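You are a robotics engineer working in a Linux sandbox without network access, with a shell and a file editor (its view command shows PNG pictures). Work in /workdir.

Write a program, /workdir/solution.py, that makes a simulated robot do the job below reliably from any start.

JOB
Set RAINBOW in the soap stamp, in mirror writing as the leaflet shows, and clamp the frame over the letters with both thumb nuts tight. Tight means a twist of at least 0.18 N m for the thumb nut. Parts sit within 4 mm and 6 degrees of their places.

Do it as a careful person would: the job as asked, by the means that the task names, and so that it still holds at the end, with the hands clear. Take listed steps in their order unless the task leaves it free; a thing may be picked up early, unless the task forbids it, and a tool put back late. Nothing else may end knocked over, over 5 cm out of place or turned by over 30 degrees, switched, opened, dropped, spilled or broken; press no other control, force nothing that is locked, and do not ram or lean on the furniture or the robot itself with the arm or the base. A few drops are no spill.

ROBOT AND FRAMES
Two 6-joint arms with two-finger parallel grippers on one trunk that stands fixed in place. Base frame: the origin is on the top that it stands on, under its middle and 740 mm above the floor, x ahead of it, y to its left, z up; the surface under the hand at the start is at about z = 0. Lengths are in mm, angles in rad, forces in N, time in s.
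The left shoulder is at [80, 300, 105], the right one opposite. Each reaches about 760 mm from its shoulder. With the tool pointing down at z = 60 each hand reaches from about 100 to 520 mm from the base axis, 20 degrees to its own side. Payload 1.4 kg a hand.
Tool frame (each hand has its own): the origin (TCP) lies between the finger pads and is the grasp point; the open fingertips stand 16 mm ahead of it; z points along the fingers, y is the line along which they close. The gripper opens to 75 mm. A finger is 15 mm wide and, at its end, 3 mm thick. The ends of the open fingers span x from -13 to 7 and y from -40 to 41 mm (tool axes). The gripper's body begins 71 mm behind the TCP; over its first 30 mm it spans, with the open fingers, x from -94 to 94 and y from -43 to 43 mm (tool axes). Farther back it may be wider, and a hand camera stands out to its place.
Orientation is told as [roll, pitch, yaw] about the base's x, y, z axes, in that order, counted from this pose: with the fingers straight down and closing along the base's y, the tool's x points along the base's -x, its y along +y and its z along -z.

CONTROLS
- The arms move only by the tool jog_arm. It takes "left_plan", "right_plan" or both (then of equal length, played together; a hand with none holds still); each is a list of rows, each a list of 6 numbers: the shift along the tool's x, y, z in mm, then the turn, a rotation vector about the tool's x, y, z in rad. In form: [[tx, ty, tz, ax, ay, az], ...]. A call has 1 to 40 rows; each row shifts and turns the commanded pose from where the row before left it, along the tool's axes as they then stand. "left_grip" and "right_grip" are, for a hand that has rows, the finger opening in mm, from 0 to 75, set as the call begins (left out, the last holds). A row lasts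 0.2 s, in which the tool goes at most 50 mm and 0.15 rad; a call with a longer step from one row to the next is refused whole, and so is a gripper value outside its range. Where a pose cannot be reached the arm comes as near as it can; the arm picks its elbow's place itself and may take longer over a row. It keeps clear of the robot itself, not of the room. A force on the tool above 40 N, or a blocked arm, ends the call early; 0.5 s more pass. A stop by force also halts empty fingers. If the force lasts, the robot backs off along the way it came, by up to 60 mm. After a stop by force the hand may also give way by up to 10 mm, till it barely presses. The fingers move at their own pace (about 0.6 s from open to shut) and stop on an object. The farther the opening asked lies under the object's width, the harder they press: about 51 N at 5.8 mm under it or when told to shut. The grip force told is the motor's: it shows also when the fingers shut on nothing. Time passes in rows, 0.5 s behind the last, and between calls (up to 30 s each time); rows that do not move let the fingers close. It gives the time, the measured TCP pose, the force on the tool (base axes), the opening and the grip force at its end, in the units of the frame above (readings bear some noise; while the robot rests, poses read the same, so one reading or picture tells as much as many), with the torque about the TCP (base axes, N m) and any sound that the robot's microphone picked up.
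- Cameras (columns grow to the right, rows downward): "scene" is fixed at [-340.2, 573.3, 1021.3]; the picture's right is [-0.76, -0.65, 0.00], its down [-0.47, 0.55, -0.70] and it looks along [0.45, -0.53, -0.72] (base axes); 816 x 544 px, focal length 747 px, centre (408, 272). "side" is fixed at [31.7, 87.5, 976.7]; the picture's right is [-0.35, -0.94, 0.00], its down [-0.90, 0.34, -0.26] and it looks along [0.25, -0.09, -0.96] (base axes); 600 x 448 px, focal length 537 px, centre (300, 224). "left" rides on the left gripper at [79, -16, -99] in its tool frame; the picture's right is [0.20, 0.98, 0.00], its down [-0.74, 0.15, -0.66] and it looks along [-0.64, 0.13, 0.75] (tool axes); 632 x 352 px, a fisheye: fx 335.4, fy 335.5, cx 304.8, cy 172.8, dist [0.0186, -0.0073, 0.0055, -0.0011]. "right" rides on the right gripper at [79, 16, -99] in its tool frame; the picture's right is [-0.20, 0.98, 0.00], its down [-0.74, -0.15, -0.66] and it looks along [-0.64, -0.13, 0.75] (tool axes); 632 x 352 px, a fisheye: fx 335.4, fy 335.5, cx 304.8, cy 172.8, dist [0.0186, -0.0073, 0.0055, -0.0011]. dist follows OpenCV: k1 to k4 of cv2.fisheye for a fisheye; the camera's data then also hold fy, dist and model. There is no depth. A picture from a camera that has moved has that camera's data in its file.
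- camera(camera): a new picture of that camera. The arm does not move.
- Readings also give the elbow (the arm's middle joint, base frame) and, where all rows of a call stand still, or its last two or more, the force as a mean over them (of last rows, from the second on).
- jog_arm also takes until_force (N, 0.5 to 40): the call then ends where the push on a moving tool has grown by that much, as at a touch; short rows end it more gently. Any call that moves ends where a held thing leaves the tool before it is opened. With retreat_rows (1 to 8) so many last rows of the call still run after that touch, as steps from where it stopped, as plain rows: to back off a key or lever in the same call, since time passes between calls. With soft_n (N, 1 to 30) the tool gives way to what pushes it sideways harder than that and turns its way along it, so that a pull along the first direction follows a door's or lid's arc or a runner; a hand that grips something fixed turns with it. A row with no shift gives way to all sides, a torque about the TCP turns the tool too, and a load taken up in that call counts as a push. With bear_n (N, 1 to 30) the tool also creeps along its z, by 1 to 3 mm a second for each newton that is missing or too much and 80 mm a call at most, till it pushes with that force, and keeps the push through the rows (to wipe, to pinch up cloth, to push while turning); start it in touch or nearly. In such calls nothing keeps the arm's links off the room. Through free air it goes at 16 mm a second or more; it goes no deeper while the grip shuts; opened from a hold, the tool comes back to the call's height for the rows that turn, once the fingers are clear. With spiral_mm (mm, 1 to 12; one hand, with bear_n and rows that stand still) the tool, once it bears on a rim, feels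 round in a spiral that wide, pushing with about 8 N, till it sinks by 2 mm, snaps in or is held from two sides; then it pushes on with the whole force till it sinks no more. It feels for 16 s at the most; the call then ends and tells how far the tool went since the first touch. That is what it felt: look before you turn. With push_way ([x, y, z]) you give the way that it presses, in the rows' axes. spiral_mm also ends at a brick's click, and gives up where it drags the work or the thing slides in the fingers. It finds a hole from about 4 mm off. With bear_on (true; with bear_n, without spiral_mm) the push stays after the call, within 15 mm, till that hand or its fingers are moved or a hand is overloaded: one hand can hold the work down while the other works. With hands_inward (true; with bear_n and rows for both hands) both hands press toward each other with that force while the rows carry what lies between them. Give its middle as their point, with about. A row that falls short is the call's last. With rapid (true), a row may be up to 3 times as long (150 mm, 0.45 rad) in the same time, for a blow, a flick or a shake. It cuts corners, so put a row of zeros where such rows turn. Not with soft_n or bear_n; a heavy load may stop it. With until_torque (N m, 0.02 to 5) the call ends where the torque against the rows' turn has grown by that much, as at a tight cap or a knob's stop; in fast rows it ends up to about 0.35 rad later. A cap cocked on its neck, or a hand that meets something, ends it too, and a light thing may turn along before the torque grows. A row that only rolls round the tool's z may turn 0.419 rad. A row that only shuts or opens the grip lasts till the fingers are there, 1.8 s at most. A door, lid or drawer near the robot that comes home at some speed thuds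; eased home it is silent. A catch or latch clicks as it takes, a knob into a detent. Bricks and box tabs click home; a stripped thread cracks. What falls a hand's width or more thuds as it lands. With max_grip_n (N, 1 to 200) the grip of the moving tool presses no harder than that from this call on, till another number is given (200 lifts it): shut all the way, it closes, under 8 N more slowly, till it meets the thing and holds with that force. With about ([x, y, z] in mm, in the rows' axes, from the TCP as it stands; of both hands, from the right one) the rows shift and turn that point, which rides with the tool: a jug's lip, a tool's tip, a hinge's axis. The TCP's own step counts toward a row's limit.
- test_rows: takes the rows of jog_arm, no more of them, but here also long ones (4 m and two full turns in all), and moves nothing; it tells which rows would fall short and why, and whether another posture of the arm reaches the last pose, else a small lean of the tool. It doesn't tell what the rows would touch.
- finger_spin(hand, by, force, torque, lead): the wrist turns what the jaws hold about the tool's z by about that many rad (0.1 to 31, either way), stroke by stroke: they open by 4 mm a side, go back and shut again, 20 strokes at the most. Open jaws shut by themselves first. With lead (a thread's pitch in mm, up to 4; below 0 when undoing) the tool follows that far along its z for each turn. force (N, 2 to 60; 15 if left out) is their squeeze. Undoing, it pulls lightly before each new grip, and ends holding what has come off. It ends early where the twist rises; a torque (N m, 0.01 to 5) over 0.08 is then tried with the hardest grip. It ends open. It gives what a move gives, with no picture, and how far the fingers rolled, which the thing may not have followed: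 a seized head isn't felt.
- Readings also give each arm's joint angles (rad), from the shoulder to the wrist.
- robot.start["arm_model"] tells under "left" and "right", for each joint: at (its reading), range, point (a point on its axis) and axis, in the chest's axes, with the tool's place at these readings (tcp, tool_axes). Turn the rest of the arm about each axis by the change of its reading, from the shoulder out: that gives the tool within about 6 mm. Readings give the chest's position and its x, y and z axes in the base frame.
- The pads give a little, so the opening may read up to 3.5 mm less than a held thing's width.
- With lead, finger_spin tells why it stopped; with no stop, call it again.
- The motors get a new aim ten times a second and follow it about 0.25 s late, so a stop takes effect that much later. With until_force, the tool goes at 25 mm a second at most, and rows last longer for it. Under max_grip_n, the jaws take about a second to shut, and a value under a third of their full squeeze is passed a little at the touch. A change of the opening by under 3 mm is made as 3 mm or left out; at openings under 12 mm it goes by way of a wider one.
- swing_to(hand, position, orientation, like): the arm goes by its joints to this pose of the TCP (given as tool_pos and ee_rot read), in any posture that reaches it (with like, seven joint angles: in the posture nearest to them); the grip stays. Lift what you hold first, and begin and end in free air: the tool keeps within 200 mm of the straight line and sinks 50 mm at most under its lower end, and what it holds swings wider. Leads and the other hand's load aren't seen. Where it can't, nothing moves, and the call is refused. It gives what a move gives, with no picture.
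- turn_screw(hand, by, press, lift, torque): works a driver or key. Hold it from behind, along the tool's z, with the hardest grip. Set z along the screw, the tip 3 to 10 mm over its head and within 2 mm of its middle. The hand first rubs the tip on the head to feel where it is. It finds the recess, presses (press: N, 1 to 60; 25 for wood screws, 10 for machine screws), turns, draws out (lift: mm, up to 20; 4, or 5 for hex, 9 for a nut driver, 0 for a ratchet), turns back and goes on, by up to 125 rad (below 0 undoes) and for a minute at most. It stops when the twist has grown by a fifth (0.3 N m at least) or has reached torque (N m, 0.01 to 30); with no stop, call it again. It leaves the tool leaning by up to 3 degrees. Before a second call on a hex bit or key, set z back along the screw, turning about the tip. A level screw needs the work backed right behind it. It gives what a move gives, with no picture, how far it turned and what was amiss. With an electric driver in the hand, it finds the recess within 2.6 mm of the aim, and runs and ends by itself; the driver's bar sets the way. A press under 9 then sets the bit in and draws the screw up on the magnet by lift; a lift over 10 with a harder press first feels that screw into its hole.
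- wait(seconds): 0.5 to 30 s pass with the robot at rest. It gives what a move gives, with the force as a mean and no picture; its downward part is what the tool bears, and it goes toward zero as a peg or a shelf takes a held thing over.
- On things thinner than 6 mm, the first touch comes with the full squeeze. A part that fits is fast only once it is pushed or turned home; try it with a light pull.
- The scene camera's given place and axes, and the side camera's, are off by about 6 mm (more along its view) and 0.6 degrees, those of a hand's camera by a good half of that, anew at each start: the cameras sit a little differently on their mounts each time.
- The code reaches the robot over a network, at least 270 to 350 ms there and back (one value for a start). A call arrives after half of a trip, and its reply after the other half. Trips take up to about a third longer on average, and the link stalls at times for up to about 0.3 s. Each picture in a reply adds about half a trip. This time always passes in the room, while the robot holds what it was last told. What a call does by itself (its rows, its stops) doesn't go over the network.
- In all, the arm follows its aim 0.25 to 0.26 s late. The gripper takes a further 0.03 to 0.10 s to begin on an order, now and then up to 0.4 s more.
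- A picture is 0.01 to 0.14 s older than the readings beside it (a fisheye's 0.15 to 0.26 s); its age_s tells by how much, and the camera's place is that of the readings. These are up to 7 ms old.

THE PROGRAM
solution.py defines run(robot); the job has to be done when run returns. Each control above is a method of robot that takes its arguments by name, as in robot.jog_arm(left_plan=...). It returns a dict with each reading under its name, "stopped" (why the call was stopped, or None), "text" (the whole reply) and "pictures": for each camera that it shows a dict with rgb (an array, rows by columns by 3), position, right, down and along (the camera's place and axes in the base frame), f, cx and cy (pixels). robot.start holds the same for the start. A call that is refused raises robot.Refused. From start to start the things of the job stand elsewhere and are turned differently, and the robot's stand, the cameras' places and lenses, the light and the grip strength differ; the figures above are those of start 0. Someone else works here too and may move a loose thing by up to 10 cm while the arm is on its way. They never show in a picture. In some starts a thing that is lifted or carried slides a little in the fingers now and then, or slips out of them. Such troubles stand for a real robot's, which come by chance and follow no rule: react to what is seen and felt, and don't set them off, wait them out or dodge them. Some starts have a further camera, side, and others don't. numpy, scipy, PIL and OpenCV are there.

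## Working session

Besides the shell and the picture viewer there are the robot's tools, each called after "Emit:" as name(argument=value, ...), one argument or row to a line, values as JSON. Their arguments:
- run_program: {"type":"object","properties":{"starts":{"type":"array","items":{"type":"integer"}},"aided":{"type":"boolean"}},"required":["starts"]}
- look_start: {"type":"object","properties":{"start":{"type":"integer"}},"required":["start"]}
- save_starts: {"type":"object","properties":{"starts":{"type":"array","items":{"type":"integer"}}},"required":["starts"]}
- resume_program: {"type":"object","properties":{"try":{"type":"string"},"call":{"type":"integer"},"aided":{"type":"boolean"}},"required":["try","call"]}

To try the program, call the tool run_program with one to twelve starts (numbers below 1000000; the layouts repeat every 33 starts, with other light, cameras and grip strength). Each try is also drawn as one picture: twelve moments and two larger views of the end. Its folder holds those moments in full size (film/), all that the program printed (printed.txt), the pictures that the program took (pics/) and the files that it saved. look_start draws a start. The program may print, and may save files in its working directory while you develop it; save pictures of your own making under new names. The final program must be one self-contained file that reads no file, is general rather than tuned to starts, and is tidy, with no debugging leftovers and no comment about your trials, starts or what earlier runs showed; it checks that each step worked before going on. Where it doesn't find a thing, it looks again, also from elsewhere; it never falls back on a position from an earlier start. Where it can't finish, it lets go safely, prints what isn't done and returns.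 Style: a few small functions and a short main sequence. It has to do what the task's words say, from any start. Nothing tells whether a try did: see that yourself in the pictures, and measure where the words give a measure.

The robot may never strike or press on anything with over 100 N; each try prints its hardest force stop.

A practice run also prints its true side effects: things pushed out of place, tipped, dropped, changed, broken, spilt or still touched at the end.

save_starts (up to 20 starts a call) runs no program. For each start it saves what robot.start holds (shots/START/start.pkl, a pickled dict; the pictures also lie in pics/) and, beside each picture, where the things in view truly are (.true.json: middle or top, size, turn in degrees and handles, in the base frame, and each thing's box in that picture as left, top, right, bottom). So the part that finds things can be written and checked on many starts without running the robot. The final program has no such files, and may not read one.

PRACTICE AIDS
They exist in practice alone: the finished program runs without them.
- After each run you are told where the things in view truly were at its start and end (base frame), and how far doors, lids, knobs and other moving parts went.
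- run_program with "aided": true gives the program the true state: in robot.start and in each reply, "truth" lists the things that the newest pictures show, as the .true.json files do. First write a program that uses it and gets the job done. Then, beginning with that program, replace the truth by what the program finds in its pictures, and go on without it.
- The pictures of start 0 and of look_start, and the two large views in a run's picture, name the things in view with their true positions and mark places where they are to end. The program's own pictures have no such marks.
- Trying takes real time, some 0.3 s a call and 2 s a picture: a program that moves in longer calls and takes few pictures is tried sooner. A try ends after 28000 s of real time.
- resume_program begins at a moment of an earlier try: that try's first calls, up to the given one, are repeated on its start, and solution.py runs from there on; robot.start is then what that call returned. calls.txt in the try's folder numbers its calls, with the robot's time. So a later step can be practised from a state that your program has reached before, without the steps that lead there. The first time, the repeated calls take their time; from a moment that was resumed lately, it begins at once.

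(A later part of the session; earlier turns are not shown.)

```bash
cd /workdir; cat src/h_skill.py
```

```text
# ---------------------------------------------------------------- picking and placing

def rested(shape, place):
    """The resting pose on the top that is nearest to a pose."""
    ups = shape.rests[:, 2, :3] @ place[:3, :3].T
    up = ups[ups[:, 2].argmax()]
    return shape.grounded(nudge(place, np.r_[0, 0, 0, unit(np.cross(up, Z)) * np.arccos(min(up[2], 1))], shape))


def holding(arm):
    return arm.held and abs(arm.opening + 1 - grasps(arm.held.shape)[1][arm.held.grasp]) < 4.5


def lifted(arm, hold):
    """Where the tool goes from a grasp: straight up, or close to the arm's foot back the way it came."""
    return pose(5 * Z) @ hold @ pose(-42 * Z) if arm.solve(hold)[2] > CRAMPED - 0.05 else pose(45 * Z) @ hold


def pick(world, thing, arm, grasp, skew, margin):
    """Looks at a thing from close by, grips it and lifts it. For a flat thing the fingertips go down to the top.
    The grasp has to be one that the arm could also make if the thing were nearer to its foot by the margin."""
    tools, widths, _ = grasps(thing.shape)
    before = thing.pose()
    hold = before @ tools[grasp] @ SKEWS[skew]
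    worst = pose(-margin * arm.outward(hold)) @ hold
    travel(world, arm, arm.raised(hold @ pose(-55 * Z), 0), widths[grasp] + SLACK + 6 * (skew > 0),
           [worst @ pose(-25 * Z), worst, pose(-4 * Z) @ worst, lifted(arm, worst)])
    if thing not in world.look(arm, thing).seen:
        thing.forget()
    if not thing.sure or not alike(before, thing.pose(), 7, 0.25):
        raise Trouble(f"{thing.name} is not where it was")
    hold = thing.pose() @ tools[grasp] @ SKEWS[skew]
    ground = thing.shape.bottom(thing.pose()).clip(0)
    flat = thing.shape in (FRAME, NUT) and ground < 5 and not thing.toppled()
    way = np.array([hold @ pose(-12 * Z), pose(3 * Z) @ hold, hold])
    if not arm.manages(arm.raised(way, 0)):
        raise Blocked(f"the robot is in the way of its {arm.side} arm")
    arm.glide(*way[:2])
    arm.settle(pose(1.5 * Z) @ hold)
    if flat:
        arm.glide(pose(-4.5 * Z) @ hold, step=2)
    note("grip", thing.name, untwist(inv(hold) @ arm.tool()), arm.reply[arm.side + "_contact_force"])
    arm.grip(0, 40)
    tips = flat * (fingers(widths[grasp]).bottom(arm.tool()) - ground)
    miss = untwist(inv(hold) @ pose(-np.clip(tips, -3, 3) * Z) @ arm.tool())[:3] * (1, 0, 1)
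    sigma = IN_HAND * (0.8, 0.5, 0.5 if flat and tips < 3 else 2, 0.5, 0.5, 0.5)
    thing.put(pose(-miss) @ inv(tools[grasp]), sigma, arm)
    arm.held, thing.grasp = thing, grasp
    if not holding(arm):
        raise Trouble(f"the fingers missed {thing.name}")
    arm.glide(pose(5 * Z) @ arm.tool(), lifted(arm, arm.tool()), step=8)


def check_hold(world, arm, *others):
    """Measures how the held thing sits in the fingers, along with other things. Returns all that was seen."""
    for _ in range(3):
        if not holding(arm):
            break
        seen = world.look(arm, arm.held, *others).seen
        if arm.held in seen:
            note("hold", arm.held.name, arm.opening, untwist(arm.held.local() @ grasps(arm.held.shape)[0][arm.held.grasp]))
            return seen
        world.belief.loosen(arm.held.part, 4 * IN_HAND)
    raise Trouble(f"{arm.held.name} is not in the fingers as it should be")


def tool_for(arm, place):
    """The tool's pose that brings the held thing to a pose."""
    return place @ inv(arm.held.local())


def release(arm):
    """Opens the fingers and lifts the hand off."""
    thing, arm.held = arm.held, None
    thing.put(thing.pose(), thing.sigma)
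    thing.forget()
    arm.grip(grasps(thing.shape)[1][thing.grasp] + SLACK)
    arm.follow(rise(arm, arm.q, arm.tool()[2, 3] + 50))


def set_down(world, arm, place):
    """Stands the held thing on the top."""
    thing = arm.held
    travel(world, arm, arm.raised(tool_for(arm, place), 35), onward=[tool_for(arm, place)])
    with suppress(Trouble):
        check_hold(world, arm)
    arm.glide(tool_for(arm, pose(-2.5 * Z) @ place))
    release(arm)
    thing.put(rested(thing.shape, thing.pose()), STANDING)
    thing.sure = True
    world.look(arm, thing)


def let_go(world):
    """Frees the hands: what they still hold is set down on the open top."""
    for arm in world.arms:
        for _ in range(3):
            with suppress(Trouble):
                if holding(arm):
                    set_down(world, arm, parking(world, arm))
        with suppress(Trouble):
            if holding(arm):
                arm.glide(pose(-arm.held.shape.bottom(arm.held.pose()) * Z) @ arm.tool(), until_force=15)
        with suppress(Trouble):
            if arm.held:
                release(arm)


# ---------------------------------------------------------------- fitting the parts

TAPS = [1.1 * i ** 0.5 * np.array([np.cos(2.4 * i), np.sin(2.4 * i)]) for i in range(14)]    # a sunflower's pattern


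def guide(world, arm, slot, edge):
    """A function for the tool's poses that hold a thing off its slot: along the stamp, across it, up, and tilted
    about the line `edge` mm to one side of its middle. That side goes down; it is the one the arm manages better."""
    def at(along, across, up, tilt, side=None):
        side = side or lower
        change = pose(slot[:3, 3] + (along, side * (across + edge), up), -side * tilt * DEG * X)
        return tool_for(arm, world.stamp.pose() @ change @ pose(-slot[:3, 3] - side * edge * Y) @ slot)

    lower = max((1, -1), key=lambda side: arm.leeway(arm.solve(at(0, 0, 20, 15, side))))
    return at


def height_over(world, thing, slot):
    return (inv(world.stamp.pose() @ slot) @ thing.pose())[2, 3]


def set_letter(world, arm, slot):
    """Puts the held block in the pocket like a book on a shelf: one end of its foot first, that end against
    the wall, upright, and then along the row up to its neighbour."""
    at = guide(world, arm, slot, 0)
    for deep in (2, 0, -2):
        travel(world, arm, arm.raised(at(-10, -3.5, 42, 12), 0))
        seen = check_hold(world, arm, world.stamp)
        arm.glide(at(-8, -3.5, 15, 12))
        if world.stamp not in seen | check_hold(world, arm, world.stamp):
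            world.stamp.forget()
            raise Trouble("the stamp is not where it was")
        arm.settle(at(-5, -3.5, 12, 12))
        arm.glide(at(-1.5, -3.5, 10, 12), *[at(along, -3.5, deep, 12) for along in (-1.5, 3, -2)], step=1.5)
        note("down", untwist(inv(world.stamp.pose() @ slot) @ arm.held.pose()), arm.reply[arm.side + "_contact_force"])
        low = min(height_over(world, arm.held, slot), 5.5) + deep - 4
        arm.glide(at(-1.5, 7, low, 12), at(-1.5, 4, low - 6, 0), at(-1.5, 0, low - 6, 0), at(4, 0, low - 5, 0),
                  step=1.5)
        note("pressed", untwist(inv(world.stamp.pose() @ slot) @ arm.held.pose()), arm.reply[arm.side + "_contact_force"])
        if height_over(world, arm.held, slot) < 2.8:
            return release(arm)
    raise Trouble(f"{arm.held.name} does not go into the pocket")


def set_frame(world, arm, slot):
    """Hooks one rail of the held frame behind the letters, swings it level over them and works it down the studs."""
    at = guide(world, arm, slot, 10.85)
    for _ in range(3):
        travel(world, arm, arm.raised(at(1.3, 3.5, 50, 18), 0))
        check_hold(world, arm, world.stamp)
        arm.glide(at(1.3, 3.5, 29, 18))
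        check_hold(world, arm, world.stamp)
        arm.settle(at(1.3, 3.5, 28, 18))
        arm.glide(at(1.3, 3.5, 19.5, 18), at(1.3, -1.5, 19.5, 18), at(1.3, -1.5, 19.5, 0), at(0, 0, 18, 0), step=1.2)
        note("hooked", untwist(inv(world.stamp.pose() @ slot) @ arm.held.pose()))
        check_hold(world, arm, world.stamp)
        arm.glide(at(0, 0, 11, 0), step=1.2)
        note("studs", untwist(inv(world.stamp.pose() @ slot) @ arm.held.pose()))
        arm.glide(*[at(r * np.cos(a), r * np.sin(a), 11, 0) for a, r in enumerate(np.linspace(2.5, 0, 20))], step=2)
        note("shaken", untwist(inv(world.stamp.pose() @ slot) @ arm.held.pose()))
        arm.glide(at(0, 0, -5, 0), step=2)
        note("pressed", untwist(inv(world.stamp.pose() @ slot) @ arm.held.pose()), arm.reply[arm.side + "_contact_force"])
        if height_over(world, arm.held, slot) < 3:
            return release(arm)
    raise Trouble("the frame does not go over the letters and studs")


def pass_to(world, arm, thing):
    """Sets a held thing down for the other arm, which takes it from straight above."""
    set_down(world, thing.holder, parking(world, thing.holder))
    find(world, thing)
    straight = np.where(grasps(thing.shape)[0][:, 2, 2] < -0.99, 0, np.inf)
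    effort = efforts(world, thing, thing.pose()[None], straight)[0, world.arms.index(arm)]
    if effort.min() == np.inf:
        raise Trouble(f"the {arm.side} arm cannot take {thing.name}")
    pick(world, thing, arm, effort.argmin(), 0, 0)


def turn_over(world, nut):
    """Rolls a held nut over on the open top, first onto its rim and then onto its other face. For each of these
    strokes the fingers take it anew, leaning back about the line along which they close."""
    def at(lean, height):
        return pose(height * Z, lean * DEG * Y) @ DOWN @ pose(-10 * Z)

    swing = np.array([at(0, 8), at(-42, 7), at(38, 12)])
    options = [(*roomiest(world, arm, swing), arm) for arm in world.arms]
    room, spot, arm = max(options, key=lambda option: option[0] + 4 * (option[2] is nut.holder))
    note("turn over", [(o[0].round(1), o[1][:2, 3]) for o in options])
    if room < 3:
        raise Trouble(f"there is no room to turn {nut.name} over")
    if arm is not nut.holder:
        pass_to(world, arm, nut)
    flat = spot @ at(0, 4.5) @ pose(-nut.local()[:3, 3] * (1, 1, 0))
    travel(world, arm, arm.raised(flat, 35), onward=spot @ swing)
    arm.glide(flat)
    for back, start, ahead, end in ((-42, 5, 38, 11), (-35, 12.5, 28, 8)):
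        arm.grip(25 + SLACK)
        arm.glide(pose(5 * Z) @ arm.tool(), spot @ at(back, start + 5))
        arm.settle(spot @ at(back, start + 5))
        arm.glide(spot @ at(back, start), step=2)
        arm.grip(0, 40)
        note("rolling", arm.opening, untwist(inv(spot @ at(back, start)) @ arm.tool()), arm.reply[arm.side + "_contact_force"])
        arm.glide(spot @ at(back, 20), spot @ at(ahead, 20))
        arm.settle(spot @ at(ahead, 17))
        arm.glide(spot @ at(ahead, end), step=2)
        note("rolled", arm.opening, untwist(inv(spot @ at(ahead, end)) @ arm.tool()), arm.reply[arm.side + "_contact_force"])
    release(arm)


def set_nut(world, arm, slot):
    """Taps the held nut on its stud, first beside its hole and then round about the middle, until it drops on
    or the stud keeps it from moving aside. There the thread has to bear it; upside down it slides right through."""
    def at(up, aside=(0, 0)):
        return tool_for(arm, world.stamp.pose() @ pose((*aside, up)) @ slot)

    for first in (0, np.pi, 0):
        travel(world, arm, arm.raised(at(34), 0))
        check_hold(world, arm, world.stamp, world.frame)
        arm.glide(at(11))
        check_hold(world, arm, world.stamp, world.frame)
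        closing = (inv(world.stamp.pose()) @ at(0))[:2, :2] @ turn(Z, first)[:2, 1]
        heights, landings, drift = [], [], np.zeros(2)
        for spot in [5 * closing, *TAPS]:
            top = max(heights, default=4)
            arm.settle(at(top + 3.5, spot - drift))
            arm.glide(at(top - 6.5, spot - drift), step=1.5)
            *landed, height = (inv(world.stamp.pose()) @ arm.held.pose() - slot)[:3, 3]
            note("tap", spot, np.array(landed), round(height, 1))
            landings.append(landed)
            if heights and height < top - 1.8 or len(landings) == 4 and np.ptp(landings, axis=0).max() < 2.2:
                arm.glide(at(-8, spot - drift), step=1.5)
                note("borne", round(top, 1), round(height_over(world, arm.held, slot), 1), arm.reply[arm.side + "_contact_force"])
                if height_over(world, arm.held, slot) > -2.7:
                    return release(arm)
                arm.glide(pose(25 * Z) @ arm.tool(), step=2)
                if top < 0.5:
                    break
                turn_over(world, arm.held)
                raise Trouble("a nut was upside down")
            heights.append(height)
            drift = (drift + 0.4 * (landed - spot)).clip(-3, 3)
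            arm.glide(pose(4 * Z) @ arm.tool(), step=1.5)
    raise Trouble(f"{arm.held.name} does not go onto its stud")


def in_place(world, thing, slot):
    """Looks whether a thing lies flat in its slot; if not, it counts as loose again."""
    spread, tolerance = SEATS[thing.shape.colour if thing.shape in (FRAME, NUT) else "letter"]
    thing.put(slot, spread, world.stamp)
    thing.sure = True
    arm = max(world.arms, key=unfolded)
    seen = thing in world.look(arm, thing, world.stamp).seen or inspect(world, thing, world.arms)
    note("after", thing.name, seen, untwist(inv(slot) @ thing.local()))
    if seen and np.all(abs(untwist(inv(slot) @ thing.local())) < tolerance):
        return True
    thing.put(thing.pose(), LOOSE * (0.1, 0.1, 2, 2, 2, 0.4))
    thing.sure = seen
    return False


def blame(thing, grasp, trouble):
    """What each grasp of a thing costs more after this one has failed; those like it share in that."""
    tools = grasps(thing.shape)[0][:, :3, :3]
    apart = ((tools - tools[grasp]) ** 2).sum((1, 2))
    share = 3 * (apart < 0.01) if isinstance(trouble, Blocked) else np.exp(-2.5 * apart)
    return share + 2 * (np.arange(len(tools)) == grasp)


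def mount(world, thing, slots, fit, steepest=35 * DEG):
    """Brings a thing to one of its poses in the stamp and checks it there; whatever goes wrong, it begins anew."""
    grudge, attempts, moves = np.zeros((2, len(grasps(thing.shape)[0]))), 0, 0
    while attempts < 16:
        arm, attempts = None, attempts + 1
        try:
            find(world, world.stamp)
            find(world, thing)
            if alike(thing.pose(), rested(thing.shape, thing.pose()), 4, 0.13):
                thing.put(rested(thing.shape, thing.pose()), STANDING)
            arm, grasp, skew, place, direct = plan(world, thing, world.stamp.pose() @ slots, steepest, grudge, moves)
            slot = inv(world.stamp.pose()) @ place
            pick(world, thing, arm, grasp, skew, 6 if attempts < 3.5 else 0)
            if not direct:
                moves += 1
                set_down(world, arm, place)
                continue
            fit(world, arm, slot)
            if in_place(world, thing, slot):
                return
        except Trouble as trouble:
            if not isinstance(trouble, Blocked):
                print(f"Trying again: {trouble}.")
            note("trouble", trouble)
            attempts += trouble.cost - 1
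            if arm:
                grudge[world.arms.index(arm)] += blame(thing, grasp, trouble)
            else:
                thing.forget()
                world.rack.forget()
            let_go(world)
    raise Trouble(f"{thing.name} could not be put in its place")


# ---------------------------------------------------------------- tightening the nuts

TIGHT = 0.45    # N m as read, of which up to 0.25 may be the arm's own friction
WIDE = 46    # the opening between strokes
NUT_SEAT, PITCH = 31, 1    # the frame's top, and how far a nut sinks in one turn


def stroke(world, arm, nut):
    """The joint path of the longest clockwise turn that a hand's fingers can make round a nut on its stud."""
    stud = pose((nut.anchor[0, 3], 0, NUT_SEAT + 20), np.outer(np.arange(0, 360, 7) * DEG, Z))
    q = arm.solve(world.stamp.pose() @ stud @ DOWN)
    q = q[q[:, 5].argsort()]
    runs = ndimage.label((arm.leeway(q) > 0.02) & (clearance(world, arm, q, WIDE, skip=[nut, world.frame]) > 1))[0]
    return q[(runs > 0) & (runs == np.bincount(runs, runs > 0).argmax())]


def turn_nut(world, arm, nut):
    """One stroke on a nut. Near the frame it goes step by step and ends where the nut withstands the twist.
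    Tells whether it did so from the start."""
    travel(world, arm, arm.raised(arm.tool(stroke(world, arm, nut)[0]), 40), WIDE)
    nut.put(nut.anchor, (0.3, 0.3, 1.3, 0.01, 0.01, 0), world.stamp)
    world.look(arm, nut, world.frame, world.stamp)
    path, careful = stroke(world, arm, nut), nut.anchor[2, 3] < NUT_SEAT + 1.8
    note("stroke", nut.name, arm.side, len(path), nut.local()[:3, 3], truth(world, arm, 'nut', 'frame'))
    above = pose((max(nut.anchor[2, 3], nut.local()[2, 3]) - NUT_SEAT + 12) * Z) @ arm.tool(path[0])
    arm.glide(above, step=6)
    arm.settle(above)
    arm.glide(arm.tool(path[0]))
    try:
        arm.grip(0)
        for step, piece in enumerate(np.array_split(path[1:], len(path) // 2 if careful else 1)):
            if abs(arm.opening - 24.3) > 2:
                raise Trouble(f"the fingers lost {nut.name}")
            arm.follow(piece, rest=3)
            note("  felt", arm.reply[arm.side + "_ft_torque"][2], arm.opening, arm.reply[arm.side + "_contact_force"])
            if arm.reply[arm.side + "_ft_torque"][2] > TIGHT:
                return careful and step < 5
        return False
    finally:
        nut.anchor[2, 3] = max(nut.anchor[2, 3] - PITCH * (arm.q[5] - path[0, 5]) / (2 * np.pi), NUT_SEAT)
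        arm.grip(WIDE)
```

```bash
cd /workdir; cat src/e_world.py; cat src/z_debug.py
```

```text
# ---------------------------------------------------------------- things and looking

STROKES = dict(    # the letters that have a right way up, seen from above; a face spans -10 to 10 both ways
    R=[(6, -7), (6, 6), (3, 7), (-2, 7), (-5, 5), (-5, 2), (-2, 0), (6, -0.5), (-1, -0.5), (-5.5, -7)],
    A=[(-6, -6.5), (0, 6.5), (6, -6.5), (4.3, -2.7), (-4.3, -2.7)],
    B=[(6, 0.6), (-3, 0.6), (-5, 3.5), (-3, 6.5), (4, 7), (6, 5.5), (6, -5.5), (3, -7), (-3, -6.7),
       (-6, -3.5), (-3, 0.6)],
    W=[(-7, 6.3), (-3.6, -6.5), (0, 2.5), (3.6, -6.5), (7, 6.3)])
LOOSE, FLAT = np.array([40, 40, 2, 0.08, 0.08, 0.5]), np.array([40, 40, 0.3, 0.003, 0.003, 0.5])
IN_HAND = np.array([1.2, 0.3, 1.2, 0.01, 0.03, 0.01])
STANDING = np.array([3, 3, 1, 0.006, 0.006, 0.12])
SEATS = dict(letter=([2.5, 3, 0.2, 0.004, 0.06, 0.06], [6, 2, 2, 0.1, 0.2, 0.2]),
             black=([1.5, 1.5, 4, 0.04, 0.03, 0.01], [4, 4, 7, 0.12, 0.08, 0.06]),
             brass=([1.5, 1.5, 2, 0.02, 0.02, 0], [3, 3, 3, 0.2, 0.2, 4]))
SHIFT = np.array([40, 40, 0, 0, 0, 1])
WOBBLE = np.array([1, 1, 1, 0.1, 0.1, 0.05])
FARTHEST = np.array([14, 14, 14, 0.3, 0.3, 0.3])
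PROVEN = 0.66    # a thing that has fitted this well is no longer searched for
TOPPLED = 0.09    # what a part that lies or leans counts for less, since other things of its colour look like that
HALF_TURN = turn(Z, np.pi)


class Thing:
    """Something on the top or in a hand. It is `sure` while the pictures show it where it is thought to be."""

    def __init__(self, name, shape, belief, sigma=LOOSE):
        self.name, self.shape, self.belief, self.sigma = name, shape, belief, sigma
        self.part = belief.add(sigma)
        self.anchor, self.holder, self.sure, self.worth, self.upright = None, None, False, 0, 0
        self.grasp = None

    def put(self, anchor, sigma, holder=None):
        self.anchor, self.holder = anchor, holder
        self.belief.reset(self.part, sigma)

    def forget(self):
        self.sure, self.worth = False, 0

    def local(self, x=None):
        return nudge(self.anchor, (self.belief.x if x is None else x)[..., self.part], self.shape)

    def pose(self, x=None):
        return self.holder.pose(x) @ self.local(x) if self.holder else self.local(x)

    def middle(self):
        return carry(self.pose(), self.shape.middle[None])[0]

    def toppled(self):
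        return self.anchor is not None and self.pose()[2, 2] < 0.97

    def doubtful(self):
        return not self.sure or not self.holder and self.worth < (0.55 if self.shape is not STAMP else 0)


def track(view, thing, least=0.45, shaded=False):
    """Fits a thing near where it is thought to be and updates the belief.
    Tells whether it is there, or None if too little of it is in sight."""
    belief, shape = thing.belief, thing.shape
    relative = lambda x: inv(view.place(x)) @ thing.pose(x)
    x = belief.x
    place, rate = belief.linearise(relative, x)
    view.focus(thing, shaded)
    if match(view, shape, place[None])[1] < 0.15:
        return None
    root = np.linalg.cholesky(inv(inv(rate @ belief.cov @ rate.T + np.eye(6) * 1e-9) + np.diag(FARTHEST ** -2)))
    guesses = place @ twist(RANDOM.normal(size=(400, 6)) @ root.T * np.linspace(0, 1.6, 400)[:, None])
    found, _ = climb(view, shape, guesses, lambda m, six: m @ twist(six @ root.T * 0.6))
    coarse = np.diag(np.repeat([1, shape.radius ** 2 / 9], 3))
    for reach in (0, 0, 3.5, 3, 2, 2):
        if reach:
            points, tangents = visible_edges(view, shape, place, lambda p: carry(thing.pose(x), p)[:, 2])
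            if len(points) < 20:
                return None
            firmness, pull, support = edge_terms(view, shape, place, points, tangents, reach)
        else:
            firmness, pull = coarse, coarse @ untwist(inv(place) @ found)
        x, cov, surprise = belief.weigh(x, rate, firmness, pull)
        place, rate = belief.linearise(relative, x)
    (fit,), (share,) = match(view, shape, place[None])
    note("track", view, thing, place, points, least, fit=fit, share=share, support=support, surprise=surprise)
    if fit < 0.3 or support < least or surprise > 30:
        return False if share > 0.5 else None
    belief.x, belief.cov = x, cov
    worth = merit(view, shape, place[None])[0] - TOPPLED * thing.toppled()
    thing.worth = max(thing.worth - 0.03 * share * (thing.worth < PROVEN), worth)
    return True


def absent(view, thing):
    """Whether the place of a thing is in sight, but does not show its colour."""
    view.focus(thing)
    (fit,), (share,) = match(view, thing.shape, (inv(view.place(thing.belief.x)) @ thing.pose())[None])
    note("row", thing.name, fit, share)
    return share > 0.4 and fit < 0.15


def follow_slide(view, frame):
    """The held frame may slide along its length. Moves it to where its plain top is seen to end at the window."""
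    place = inv(view.place(frame.belief.x)) @ frame.pose()
    end = np.sign(inv(place)[0, 3])
    slides = end * np.arange(13, -14, -0.5)
    lines = grid(end * WINDOW[-1, 0] + slides, np.arange(-7, 7, 0.5), [8])
    at = view.project(carry(place, lines)).reshape(len(slides), -1, 2)
    shown = np.all((at > 0) & (at + 1 < view.rgb.shape[1::-1]), axis=(1, 2))
    level = ndimage.uniform_filter1d(view.sample(at), 5, 1) @ CONTRASTS
    plain = level[shown.argmax()].mean(0)
    for slide in slides[shown & (norm(level - plain, axis=-1).mean(1) > 0.22 * norm(plain))][:1]:
        note("slide", slide)
        frame.anchor = frame.anchor @ pose(slide * X)


def read_letter(view, block):
    """Gathers evidence on which way up a block's letter stands, and turns its pose round if need be."""
    place = inv(view.place(block.belief.x)) @ block.pose()
    face = grid(np.linspace(-8, 8, 13), np.linspace(-8.5, 8.5, 17))
    points = np.c_[face * (LETTERS[block.name][1] / 20, 1), np.full(len(face), TALL)]
    points = carry(place, points + grid((-0.8, 0, 0.8), (-0.8, 0, 0.8), [0])[:, None])
    if unit(place[:3, 3]) @ place[:3, 2] > -0.3 or view.pixels(points)[2].mean() < 0.95:
        return
    strokes = np.array(STROKES[block.name])
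    ink = np.linspace(strokes[:-1], strokes[1:], 12).reshape(-1, 2)
    drawn = np.exp(-norm((face[:, None] - ink) * (1, 1.4), axis=-1).min(1) ** 2 / 5)
    likeness = np.corrcoef(-view.sample(view.project(points)).sum(-1), [drawn, drawn[::-1]])[:-2, -2:].max(0)
    block.upright += (likeness[0] - likeness[1]) * (200 / norm(place[:3, 3])) ** 2
    note("letter", view, block, place, upright=block.upright)
    if block.upright < 0:
        block.anchor, block.upright = block.anchor @ HALF_TURN, -block.upright


def relief(clutter):
    """For each cell of a map, how far it is to the nearest clutter and how high that may be. Small pieces are
    arches, half as high as long; a broad one is a leaflet's steep slope."""
    room, nearest = ndimage.distance_transform_edt(~clutter, 4, return_indices=True)
    room -= ndimage.distance_transform_edt(clutter, 4)
    labels, count = ndimage.label(clutter)
    lengths = np.array([0] + [8 * cv2.minEnclosingCircle(np.float32(np.argwhere(labels == i + 1)))[1]
                              for i in range(count)])
    length = lengths[labels[tuple(nearest)]]
    return room, np.maximum(np.clip(length / 2, 36, 55), (20 - 2 * room) * (length > 130))


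class World:
    def __init__(self, robot):
        self.robot, self.belief = robot, Belief()
        self.arms = [Arm(robot, side, self.belief) for side in ("right", "left")]
        make = lambda name, shape, sigma=LOOSE: Thing(name, shape, self.belief, sigma)
        self.stamp, self.rack = make("stamp", STAMP, FLAT), make("rack", RACK, FLAT * (1, 1, 5, 5, 5, 1))
        self.frame = make("frame", FRAME, LOOSE * (1, 1, 0.5, 0.15, 0.15, 1))
        self.blocks = [make(letter, block_shape(*LETTERS[letter])) for letter in LETTERS]
        self.nuts = [make(f"nut {i}", NUT, LOOSE * (1, 1, 0.5, 0.25, 0.25, 0)) for i in (1, 2)]
        self.things = [self.stamp, self.frame, *self.blocks, *self.nuts, self.rack]
        for arm in self.arms:
            arm.jaws = make("fingers", fingers(75))
            arm.jaws.put(np.eye(4), [0.1, 0.1, 0.1, 0, 0, 0], arm)
        self.own = [(TRUNK, pose(-30 * X))] + [(FOOT, pose(arm.base[:3, 3] * (1, 1, 0))) for arm in self.arms]
        xs, ys = np.arange(-60, 640, 4), np.arange(-680, 680, 4)
        self.spots = grid(xs, ys, [0]).reshape(len(xs), len(ys), 3)
        self.votes, self.tops, self.room = (np.full(self.spots.shape[:2], value) for value in (0.0, 0.0, 40.0))

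    def standing(self):
        return [thing for thing in self.things if thing.anchor is not None and thing.holder not in self.arms]

    def draw(self, view, things):
        to_camera = inv(view.place(self.belief.x))
        for thing in things:
            view.layers.pop(thing, None)
            if not thing.doubtful():
                margin = -3 if thing is self.frame and not thing.holder else 1
                view.draw(thing, thing.shape, to_camera @ thing.pose(), margin)

    def look(self, arm, *wanted):
        """Takes a picture with a hand camera, updates all that it shows and searches it for what is missing.
        Returns the view; its `seen` holds the things that were recognised."""
        view = arm.view()
        for thing in (thing for thing in wanted if thing.holder is not self.stamp):
            loose = np.minimum(thing.sigma, SHIFT / thing.shape.radius)
            self.belief.loosen(thing.part, IN_HAND if thing.holder else loose)
        for thing in (thing for thing in self.blocks + self.nuts if thing.toppled() and not thing.holder):
            self.belief.loosen(thing.part, WOBBLE)
        if arm.held is self.frame:
            follow_slide(view, self.frame)
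        if not arm.jaws.sure and arm.opening > 74:
            arm.jaws.sure = track(view, arm.jaws)
        for i, (shape, place) in enumerate(self.own + [(fingers(round(arm.opening)), arm.tool()), (PALM, arm.tool())]):
            view.draw(i, shape, inv(view.place(self.belief.x)) @ place, 1.2)
        self.draw(view, self.things)
        order = lambda thing: (not thing.sure, thing.holder not in self.arms, thing.shape.radius < 60)
        for thing in sorted(self.things, key=order):
            there = None
            near = thing.sure and not thing.holder and norm(thing.middle() - view.place(self.belief.x)[:3, 3]) < 320
            if near or thing in wanted and (thing.sure or thing is self.stamp and thing.anchor is not None):
                there = track(view, thing, shaded=thing in wanted)
            if there is False and thing is not self.stamp and not thing.holder:
                thing.forget()
            if thing.worth < PROVEN and not thing.holder and self.seek(view, thing):
                there = True
            thing.sure |= bool(there)
            self.draw(view, [thing] * (there is not None))
            if there:
                view.seen.add(thing)
                if thing.name in STROKES:
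                    read_letter(view, thing)
        self.forget_doubles()
        note("look", view, self, arm, wanted, view.seen)
        return view

    def forget_doubles(self):
        """Of two small things that are thought to be in the same place, the less certain one is sought anew."""
        small = sorted((thing for thing in self.blocks + self.nuts if thing.sure),
                       key=lambda thing: thing.worth + bool(thing.holder))
        for worse, better in itertools.combinations(small, 2):
            if not worse.holder and better.shape.distance(carry(inv(better.pose()), worse.middle()[None])) < 0:
                note("double", worse.name, better.name)
                worse.forget()

    def seek(self, view, thing):
        """Searches the top near a camera for a thing."""
        camera, spots = view.place(self.belief.x), self.spots.reshape(-1, 3)
        spots = spots[norm(spots - camera[:3, 3], axis=1) < 380]
        for base, top in ((self.stamp, DECK - 2), (self.rack, 11), (self.frame, 7.5)):
            if base.sure and thing not in (self.stamp, self.rack, base) and base.holder not in self.arms:
                local = carry(inv(base.pose()), spots) * (1, 1, 0) + Z
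                spots[base.shape.distance(local) < 0, 2] = base.pose()[2, 3].clip(0) + top
        before = thing.anchor, self.belief.x.copy(), self.belief.cov.copy()
        view.focus(thing)
        for place, worth in search(view, camera, thing.shape, spots):
            note("lead", thing, place, worth)
            worth -= TOPPLED * (place[2, 2] < 0.97)
            if worth > max(0.45, thing.worth + 0.03) and match(view, thing.shape, (inv(camera) @ place)[None])[1] > 0.7:
                thing.put(place if place[0, 1] >= 0 else place @ HALF_TURN, thing.sigma)
                if track(view, thing, 0.6):
                    thing.upright = 0
                    return True
                thing.anchor, self.belief.x, self.belief.cov = before[0], before[1].copy(), before[2].copy()
        return False

    def chart(self, views):
        """Maps how far each spot of the top is from clutter, which is wherever the pictures do not show it bare."""
        for view in views:
            self.draw(view, self.things)
            view.focus(None)
            row, column, clear = view.pixels(carry(inv(view.place(self.belief.x)), self.spots))
            self.votes += clear * (view.bare[row, column] - 0.4)
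        for thing in self.standing():
            local = carry(inv(thing.pose()), self.spots + Z * thing.middle()[2])
            self.votes[thing.shape.distance(local) < (18 if thing is self.stamp else 8)] = 9
        for shape, place in self.own:
            self.votes[shape.distance(carry(inv(place), self.spots + Z)) < 8] = 9
        clutter = ndimage.binary_opening(self.votes < 0, np.ones((3, 3)))
        self.room, self.tops = relief(clutter)
        note("chart", self, len(views))


# ---------------------------------------------------------------- debug
import os, pickle, time
DBG = dict(n=0, calls=0, marks=[], out='.', txt=[])
import builtins
def dprint(*a):
    with open('dbg.txt', 'a') as f: builtins.print(*a, file=f)
np.set_printoptions(linewidth=200, suppress=True, precision=2)
def _dots(im, px, c, s, r=14):
    for p in px:
        if np.abs(p).max() < 3000: cv2.circle(im, (int(((p[0]+.5)*s-.5)*16), int(((p[1]+.5)*s-.5)*16)), r, c, -1, cv2.LINE_AA, 4)
def _img(view, s):
    im = view.rgb[..., ::-1]; im = 255 * (im / 255) ** .7
    return cv2.resize(im.astype(np.uint8), None, fx=s, fy=s, interpolation=cv2.INTER_CUBIC)
def _save(im, tag):
    os.makedirs(DBG['out'] + '/dbg', exist_ok=True); cv2.imwrite(f"{DBG['out']}/dbg/{DBG['n']:03d}_{tag}.jpg", im); DBG['n'] += 1
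def show(t):
    M = t.pose(); return f"{t.name}:{t.middle().round(1)} yaw {np.degrees(np.arctan2(M[1,0],M[0,0])):.1f} tilt {np.degrees(np.arccos(M[2,2].clip(-1,1))):.1f}"
def note(kind, *a, **k):
    if kind == 'track':
        view, thing, place, points, least = a; ok = not (k['fit'] < .3 or k['support'] < least or k['surprise'] > 30)
        DBG['marks'].append((view, view.project(carry(place, points)), ok))
        DBG['txt'].append(f"{thing.name}{'' if ok else '!!'} {k['fit']:.2f}m{merit(view, thing.shape, place[None])[0]:.2f}/{k['share']:.2f}/{k['support']:.2f}/{k['surprise']:.0f}")
    elif kind == 'letter':
        DBG['txt'].append(f"[{k['upright']:+.2f}]"); DBG.setdefault('letters', []).append((a[1].name, a[0].sample(a[0].project(carry(a[2] @ (HALF_TURN if k['upright'] < 0 else np.eye(4)), grid(np.arange(-10, 10.1, .25), np.arange(12, -12.1, -.25), [TALL])))).reshape(81, 97, 3).swapaxes(0, 1), k['upright']))
    elif kind == 'look':
        view, world, arm, wanted, seen = a; im = _img(view, 2)
        for v, px, ok in DBG['marks']:
            if v is view: _dots(im, px, (0, 255, 0) if ok else (0, 0, 255), 2)
        dprint(f"#{DBG['n']} c{DBG.get('calls')} look {arm.side[0]} {arm.tool()[:3,3].round()} {[t.name for t in wanted]}:", ' '.join(DBG['txt']).replace('0.', '.').replace('1.00', '1'))
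        DBG.setdefault('views', []).append((DBG['calls'], arm.side, arm.aim.copy(), arm.opening))
        _save(im, arm.side); DBG['marks'] = []; DBG['txt'] = []
    elif kind == 'lead':
        if a[2] > .38: DBG['txt'].append(f"?{a[0].name}{a[1][:2,3].round().astype(int).tolist()}{'' if a[1][2,2]>.9 else 'L'}{a[2]:.2f}".replace(', ', ','))
    elif kind == 'chart':
        if a[1] < 2: return
        w = a[0]; im = np.stack([128 + w.room * 3, 128 + w.votes * 60, 255 * (w.room > 0)], -1).clip(0, 255).astype(np.uint8)
        im = cv2.resize(im, None, fx=3, fy=3, interpolation=0)
        for t in w.standing(): _dots(im, (carry(t.pose(), t.shape.outline[:, 0])[:, 1::-1] - w.spots[0, 0, 1::-1]) / 4, (0, 0, 0), 3, 14)
        _save(im[::-1, ::-1], 'chart')
    else: dprint(kind, *a, *(f'{n}={v}' for n, v in k.items()))
np.set_printoptions(legacy='1.25')
class Tap:
    def __init__(s, robot): s.r = robot; s.start = robot.start; s.Refused = robot.Refused; s.log = [('start', {}, s.slim(robot.start))]; DBG['calls'] = 0
    def slim(s, r):
        r = dict(r)
        if r.get('pictures'): r['pictures'] = {c: dict(p, rgb=cv2.imencode('.png', p['rgb'])[1]) for c, p in r['pictures'].items()}
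        return r
    def __getattr__(s, name):
        def call(**k):
            try: r = getattr(s.r, name)(**k)
            except s.Refused as e: print('REFUSED', name, e); s.log.append((name, k, str(e))); raise
            s.log.append((name, k, s.slim(r))); DBG['calls'] += 1
            if r.get('stopped') or 'short' in r['text'] or 'leant' in r['text'] or name == 'finger_spin' or 'sound' in r['text'] or 'heard' in r['text'].lower(): dprint(f"   c{DBG['calls']} {name}:", r.get('stopped'), '|', ' '.join(l for l in r['text'].split('\n') if not l.startswith(('left', 'right', 'chest', 'time')))[:400])
            return r
        return call
_run = run
def run(robot):
    tap = Tap(robot); t = time.process_time()
    if 'resume' in DBG: tap.now = tap.start; tap.start = DBG['resume'][3]; DBG['calls'] = DBG['resume'][1]; tap.log = [('start', {}, tap.start)] * (DBG['calls'] + 1)
    try: _run(tap)
    finally:
        pickle.dump(tap.log, open('log.pkl', 'wb')); pickle.dump(DBG.get('letters'), open('letters.pkl', 'wb')); pickle.dump(DBG.get('views'), open('views.pkl', 'wb')); pickle.dump(DBG.get('plays'), open('plays.pkl', 'wb')); pickle.dump((DBG.get('states'), DBG.get('mounts')), open('states.pkl', 'wb')); import resource; print('cpu', round(time.process_time() - t), 'MB', resource.getrusage(0).ru_maxrss // 1024)
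def get_state(w):
    nm = lambda h: None if h is None else getattr(h, 'side', None) or h.name
    th = lambda t: {k: (nm(v) if k == 'holder' else v) for k, v in vars(t).items() if k not in ('shape', 'belief', 'sigma')}
    return pickle.loads(pickle.dumps(dict(x=w.belief.x, cov=w.belief.cov.astype(float), things=[th(t) for t in w.things], jaws=[th(a.jaws) for a in w.arms],
        arms=[{k: (nm(v) if k == 'held' else v) for k, v in vars(a).items() if k not in ('robot', 'belief', 'jaws', 'reply')} for a in w.arms])))
def set_state(w, s):
    s = pickle.loads(pickle.dumps(s)); by = {None: None, **{t.name: t for t in w.things}, **{a.side: a for a in w.arms}}
    w.belief.x, w.belief.cov = s['x'], s['cov']
    for t, d in zip(w.things + [a.jaws for a in w.arms], s['things'] + s['jaws']): vars(t).update(d); t.holder = by[d['holder']]
    for a, d in zip(w.arms, s['arms']): vars(a).update(d); a.held = by[d['held']]
    if 'votes' in s: w.votes = s['votes'].astype(float); w.room, w.tops = relief(s['room'] < 0)
_look, _mount = World.look, mount
def look(w, arm, *wanted):
    DBG.setdefault('states', []).append((DBG['n'], DBG['calls'], arm.side, [t.name for t in wanted], get_state(w)))
    return _look(w, arm, *wanted)
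World.look = look
def mount(w, thing, *a, **k):
    if 'resume' in DBG:
        if thing.name != DBG['resume'][0]: return
        set_state(w, DBG.pop('resume')[2])
        if DBG.get('resync'):
            r = w.robot.wait(seconds=0.5)
            for arm in w.arms: arm.resume(r)
            for arm in w.arms: arm.realign()
        if DBG.get('hook'): DBG.pop('hook')(w, thing)
    dprint('==== mount', thing.name, 'at call', DBG['calls'])
    DBG.setdefault('mounts', {})[thing.name] = DBG['calls'], dict(get_state(w), votes=w.votes.astype('f2'), room=w.room.astype('f2'))
    return _mount(w, thing, *a, **k)
_sweep = sweep
def sweep(*a):
    if 'resume' not in DBG: _sweep(*a)
def truth(world, arm, *names):
    r = world.robot.log[-1][2]
    return ' | '.join(f"{t['name'][:5]} {t['centre']} yaw {t['yaw']} t{t['tilt']}" for t in r.get('truth', []) if any(n in t['name'] for n in names) and norm(t['centre'] - arm.tool()[:3, 3]) < 130)
_play = Arm.play
def play(a, aims, **k):
    q0, aim0 = a.q, a.aim
    try: _play(a, aims, **k)
    finally: DBG.setdefault('plays', []).append((DBG['calls'], a.side, q0, aim0, np.array(aims), a.q, a.reply[a.side + '_contact_force'], k, a.reply['time_s']))
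Arm.play = play
_absent = absent_letters
def absent_letters(w): return [] if 'resume' in DBG else _absent(w)
```

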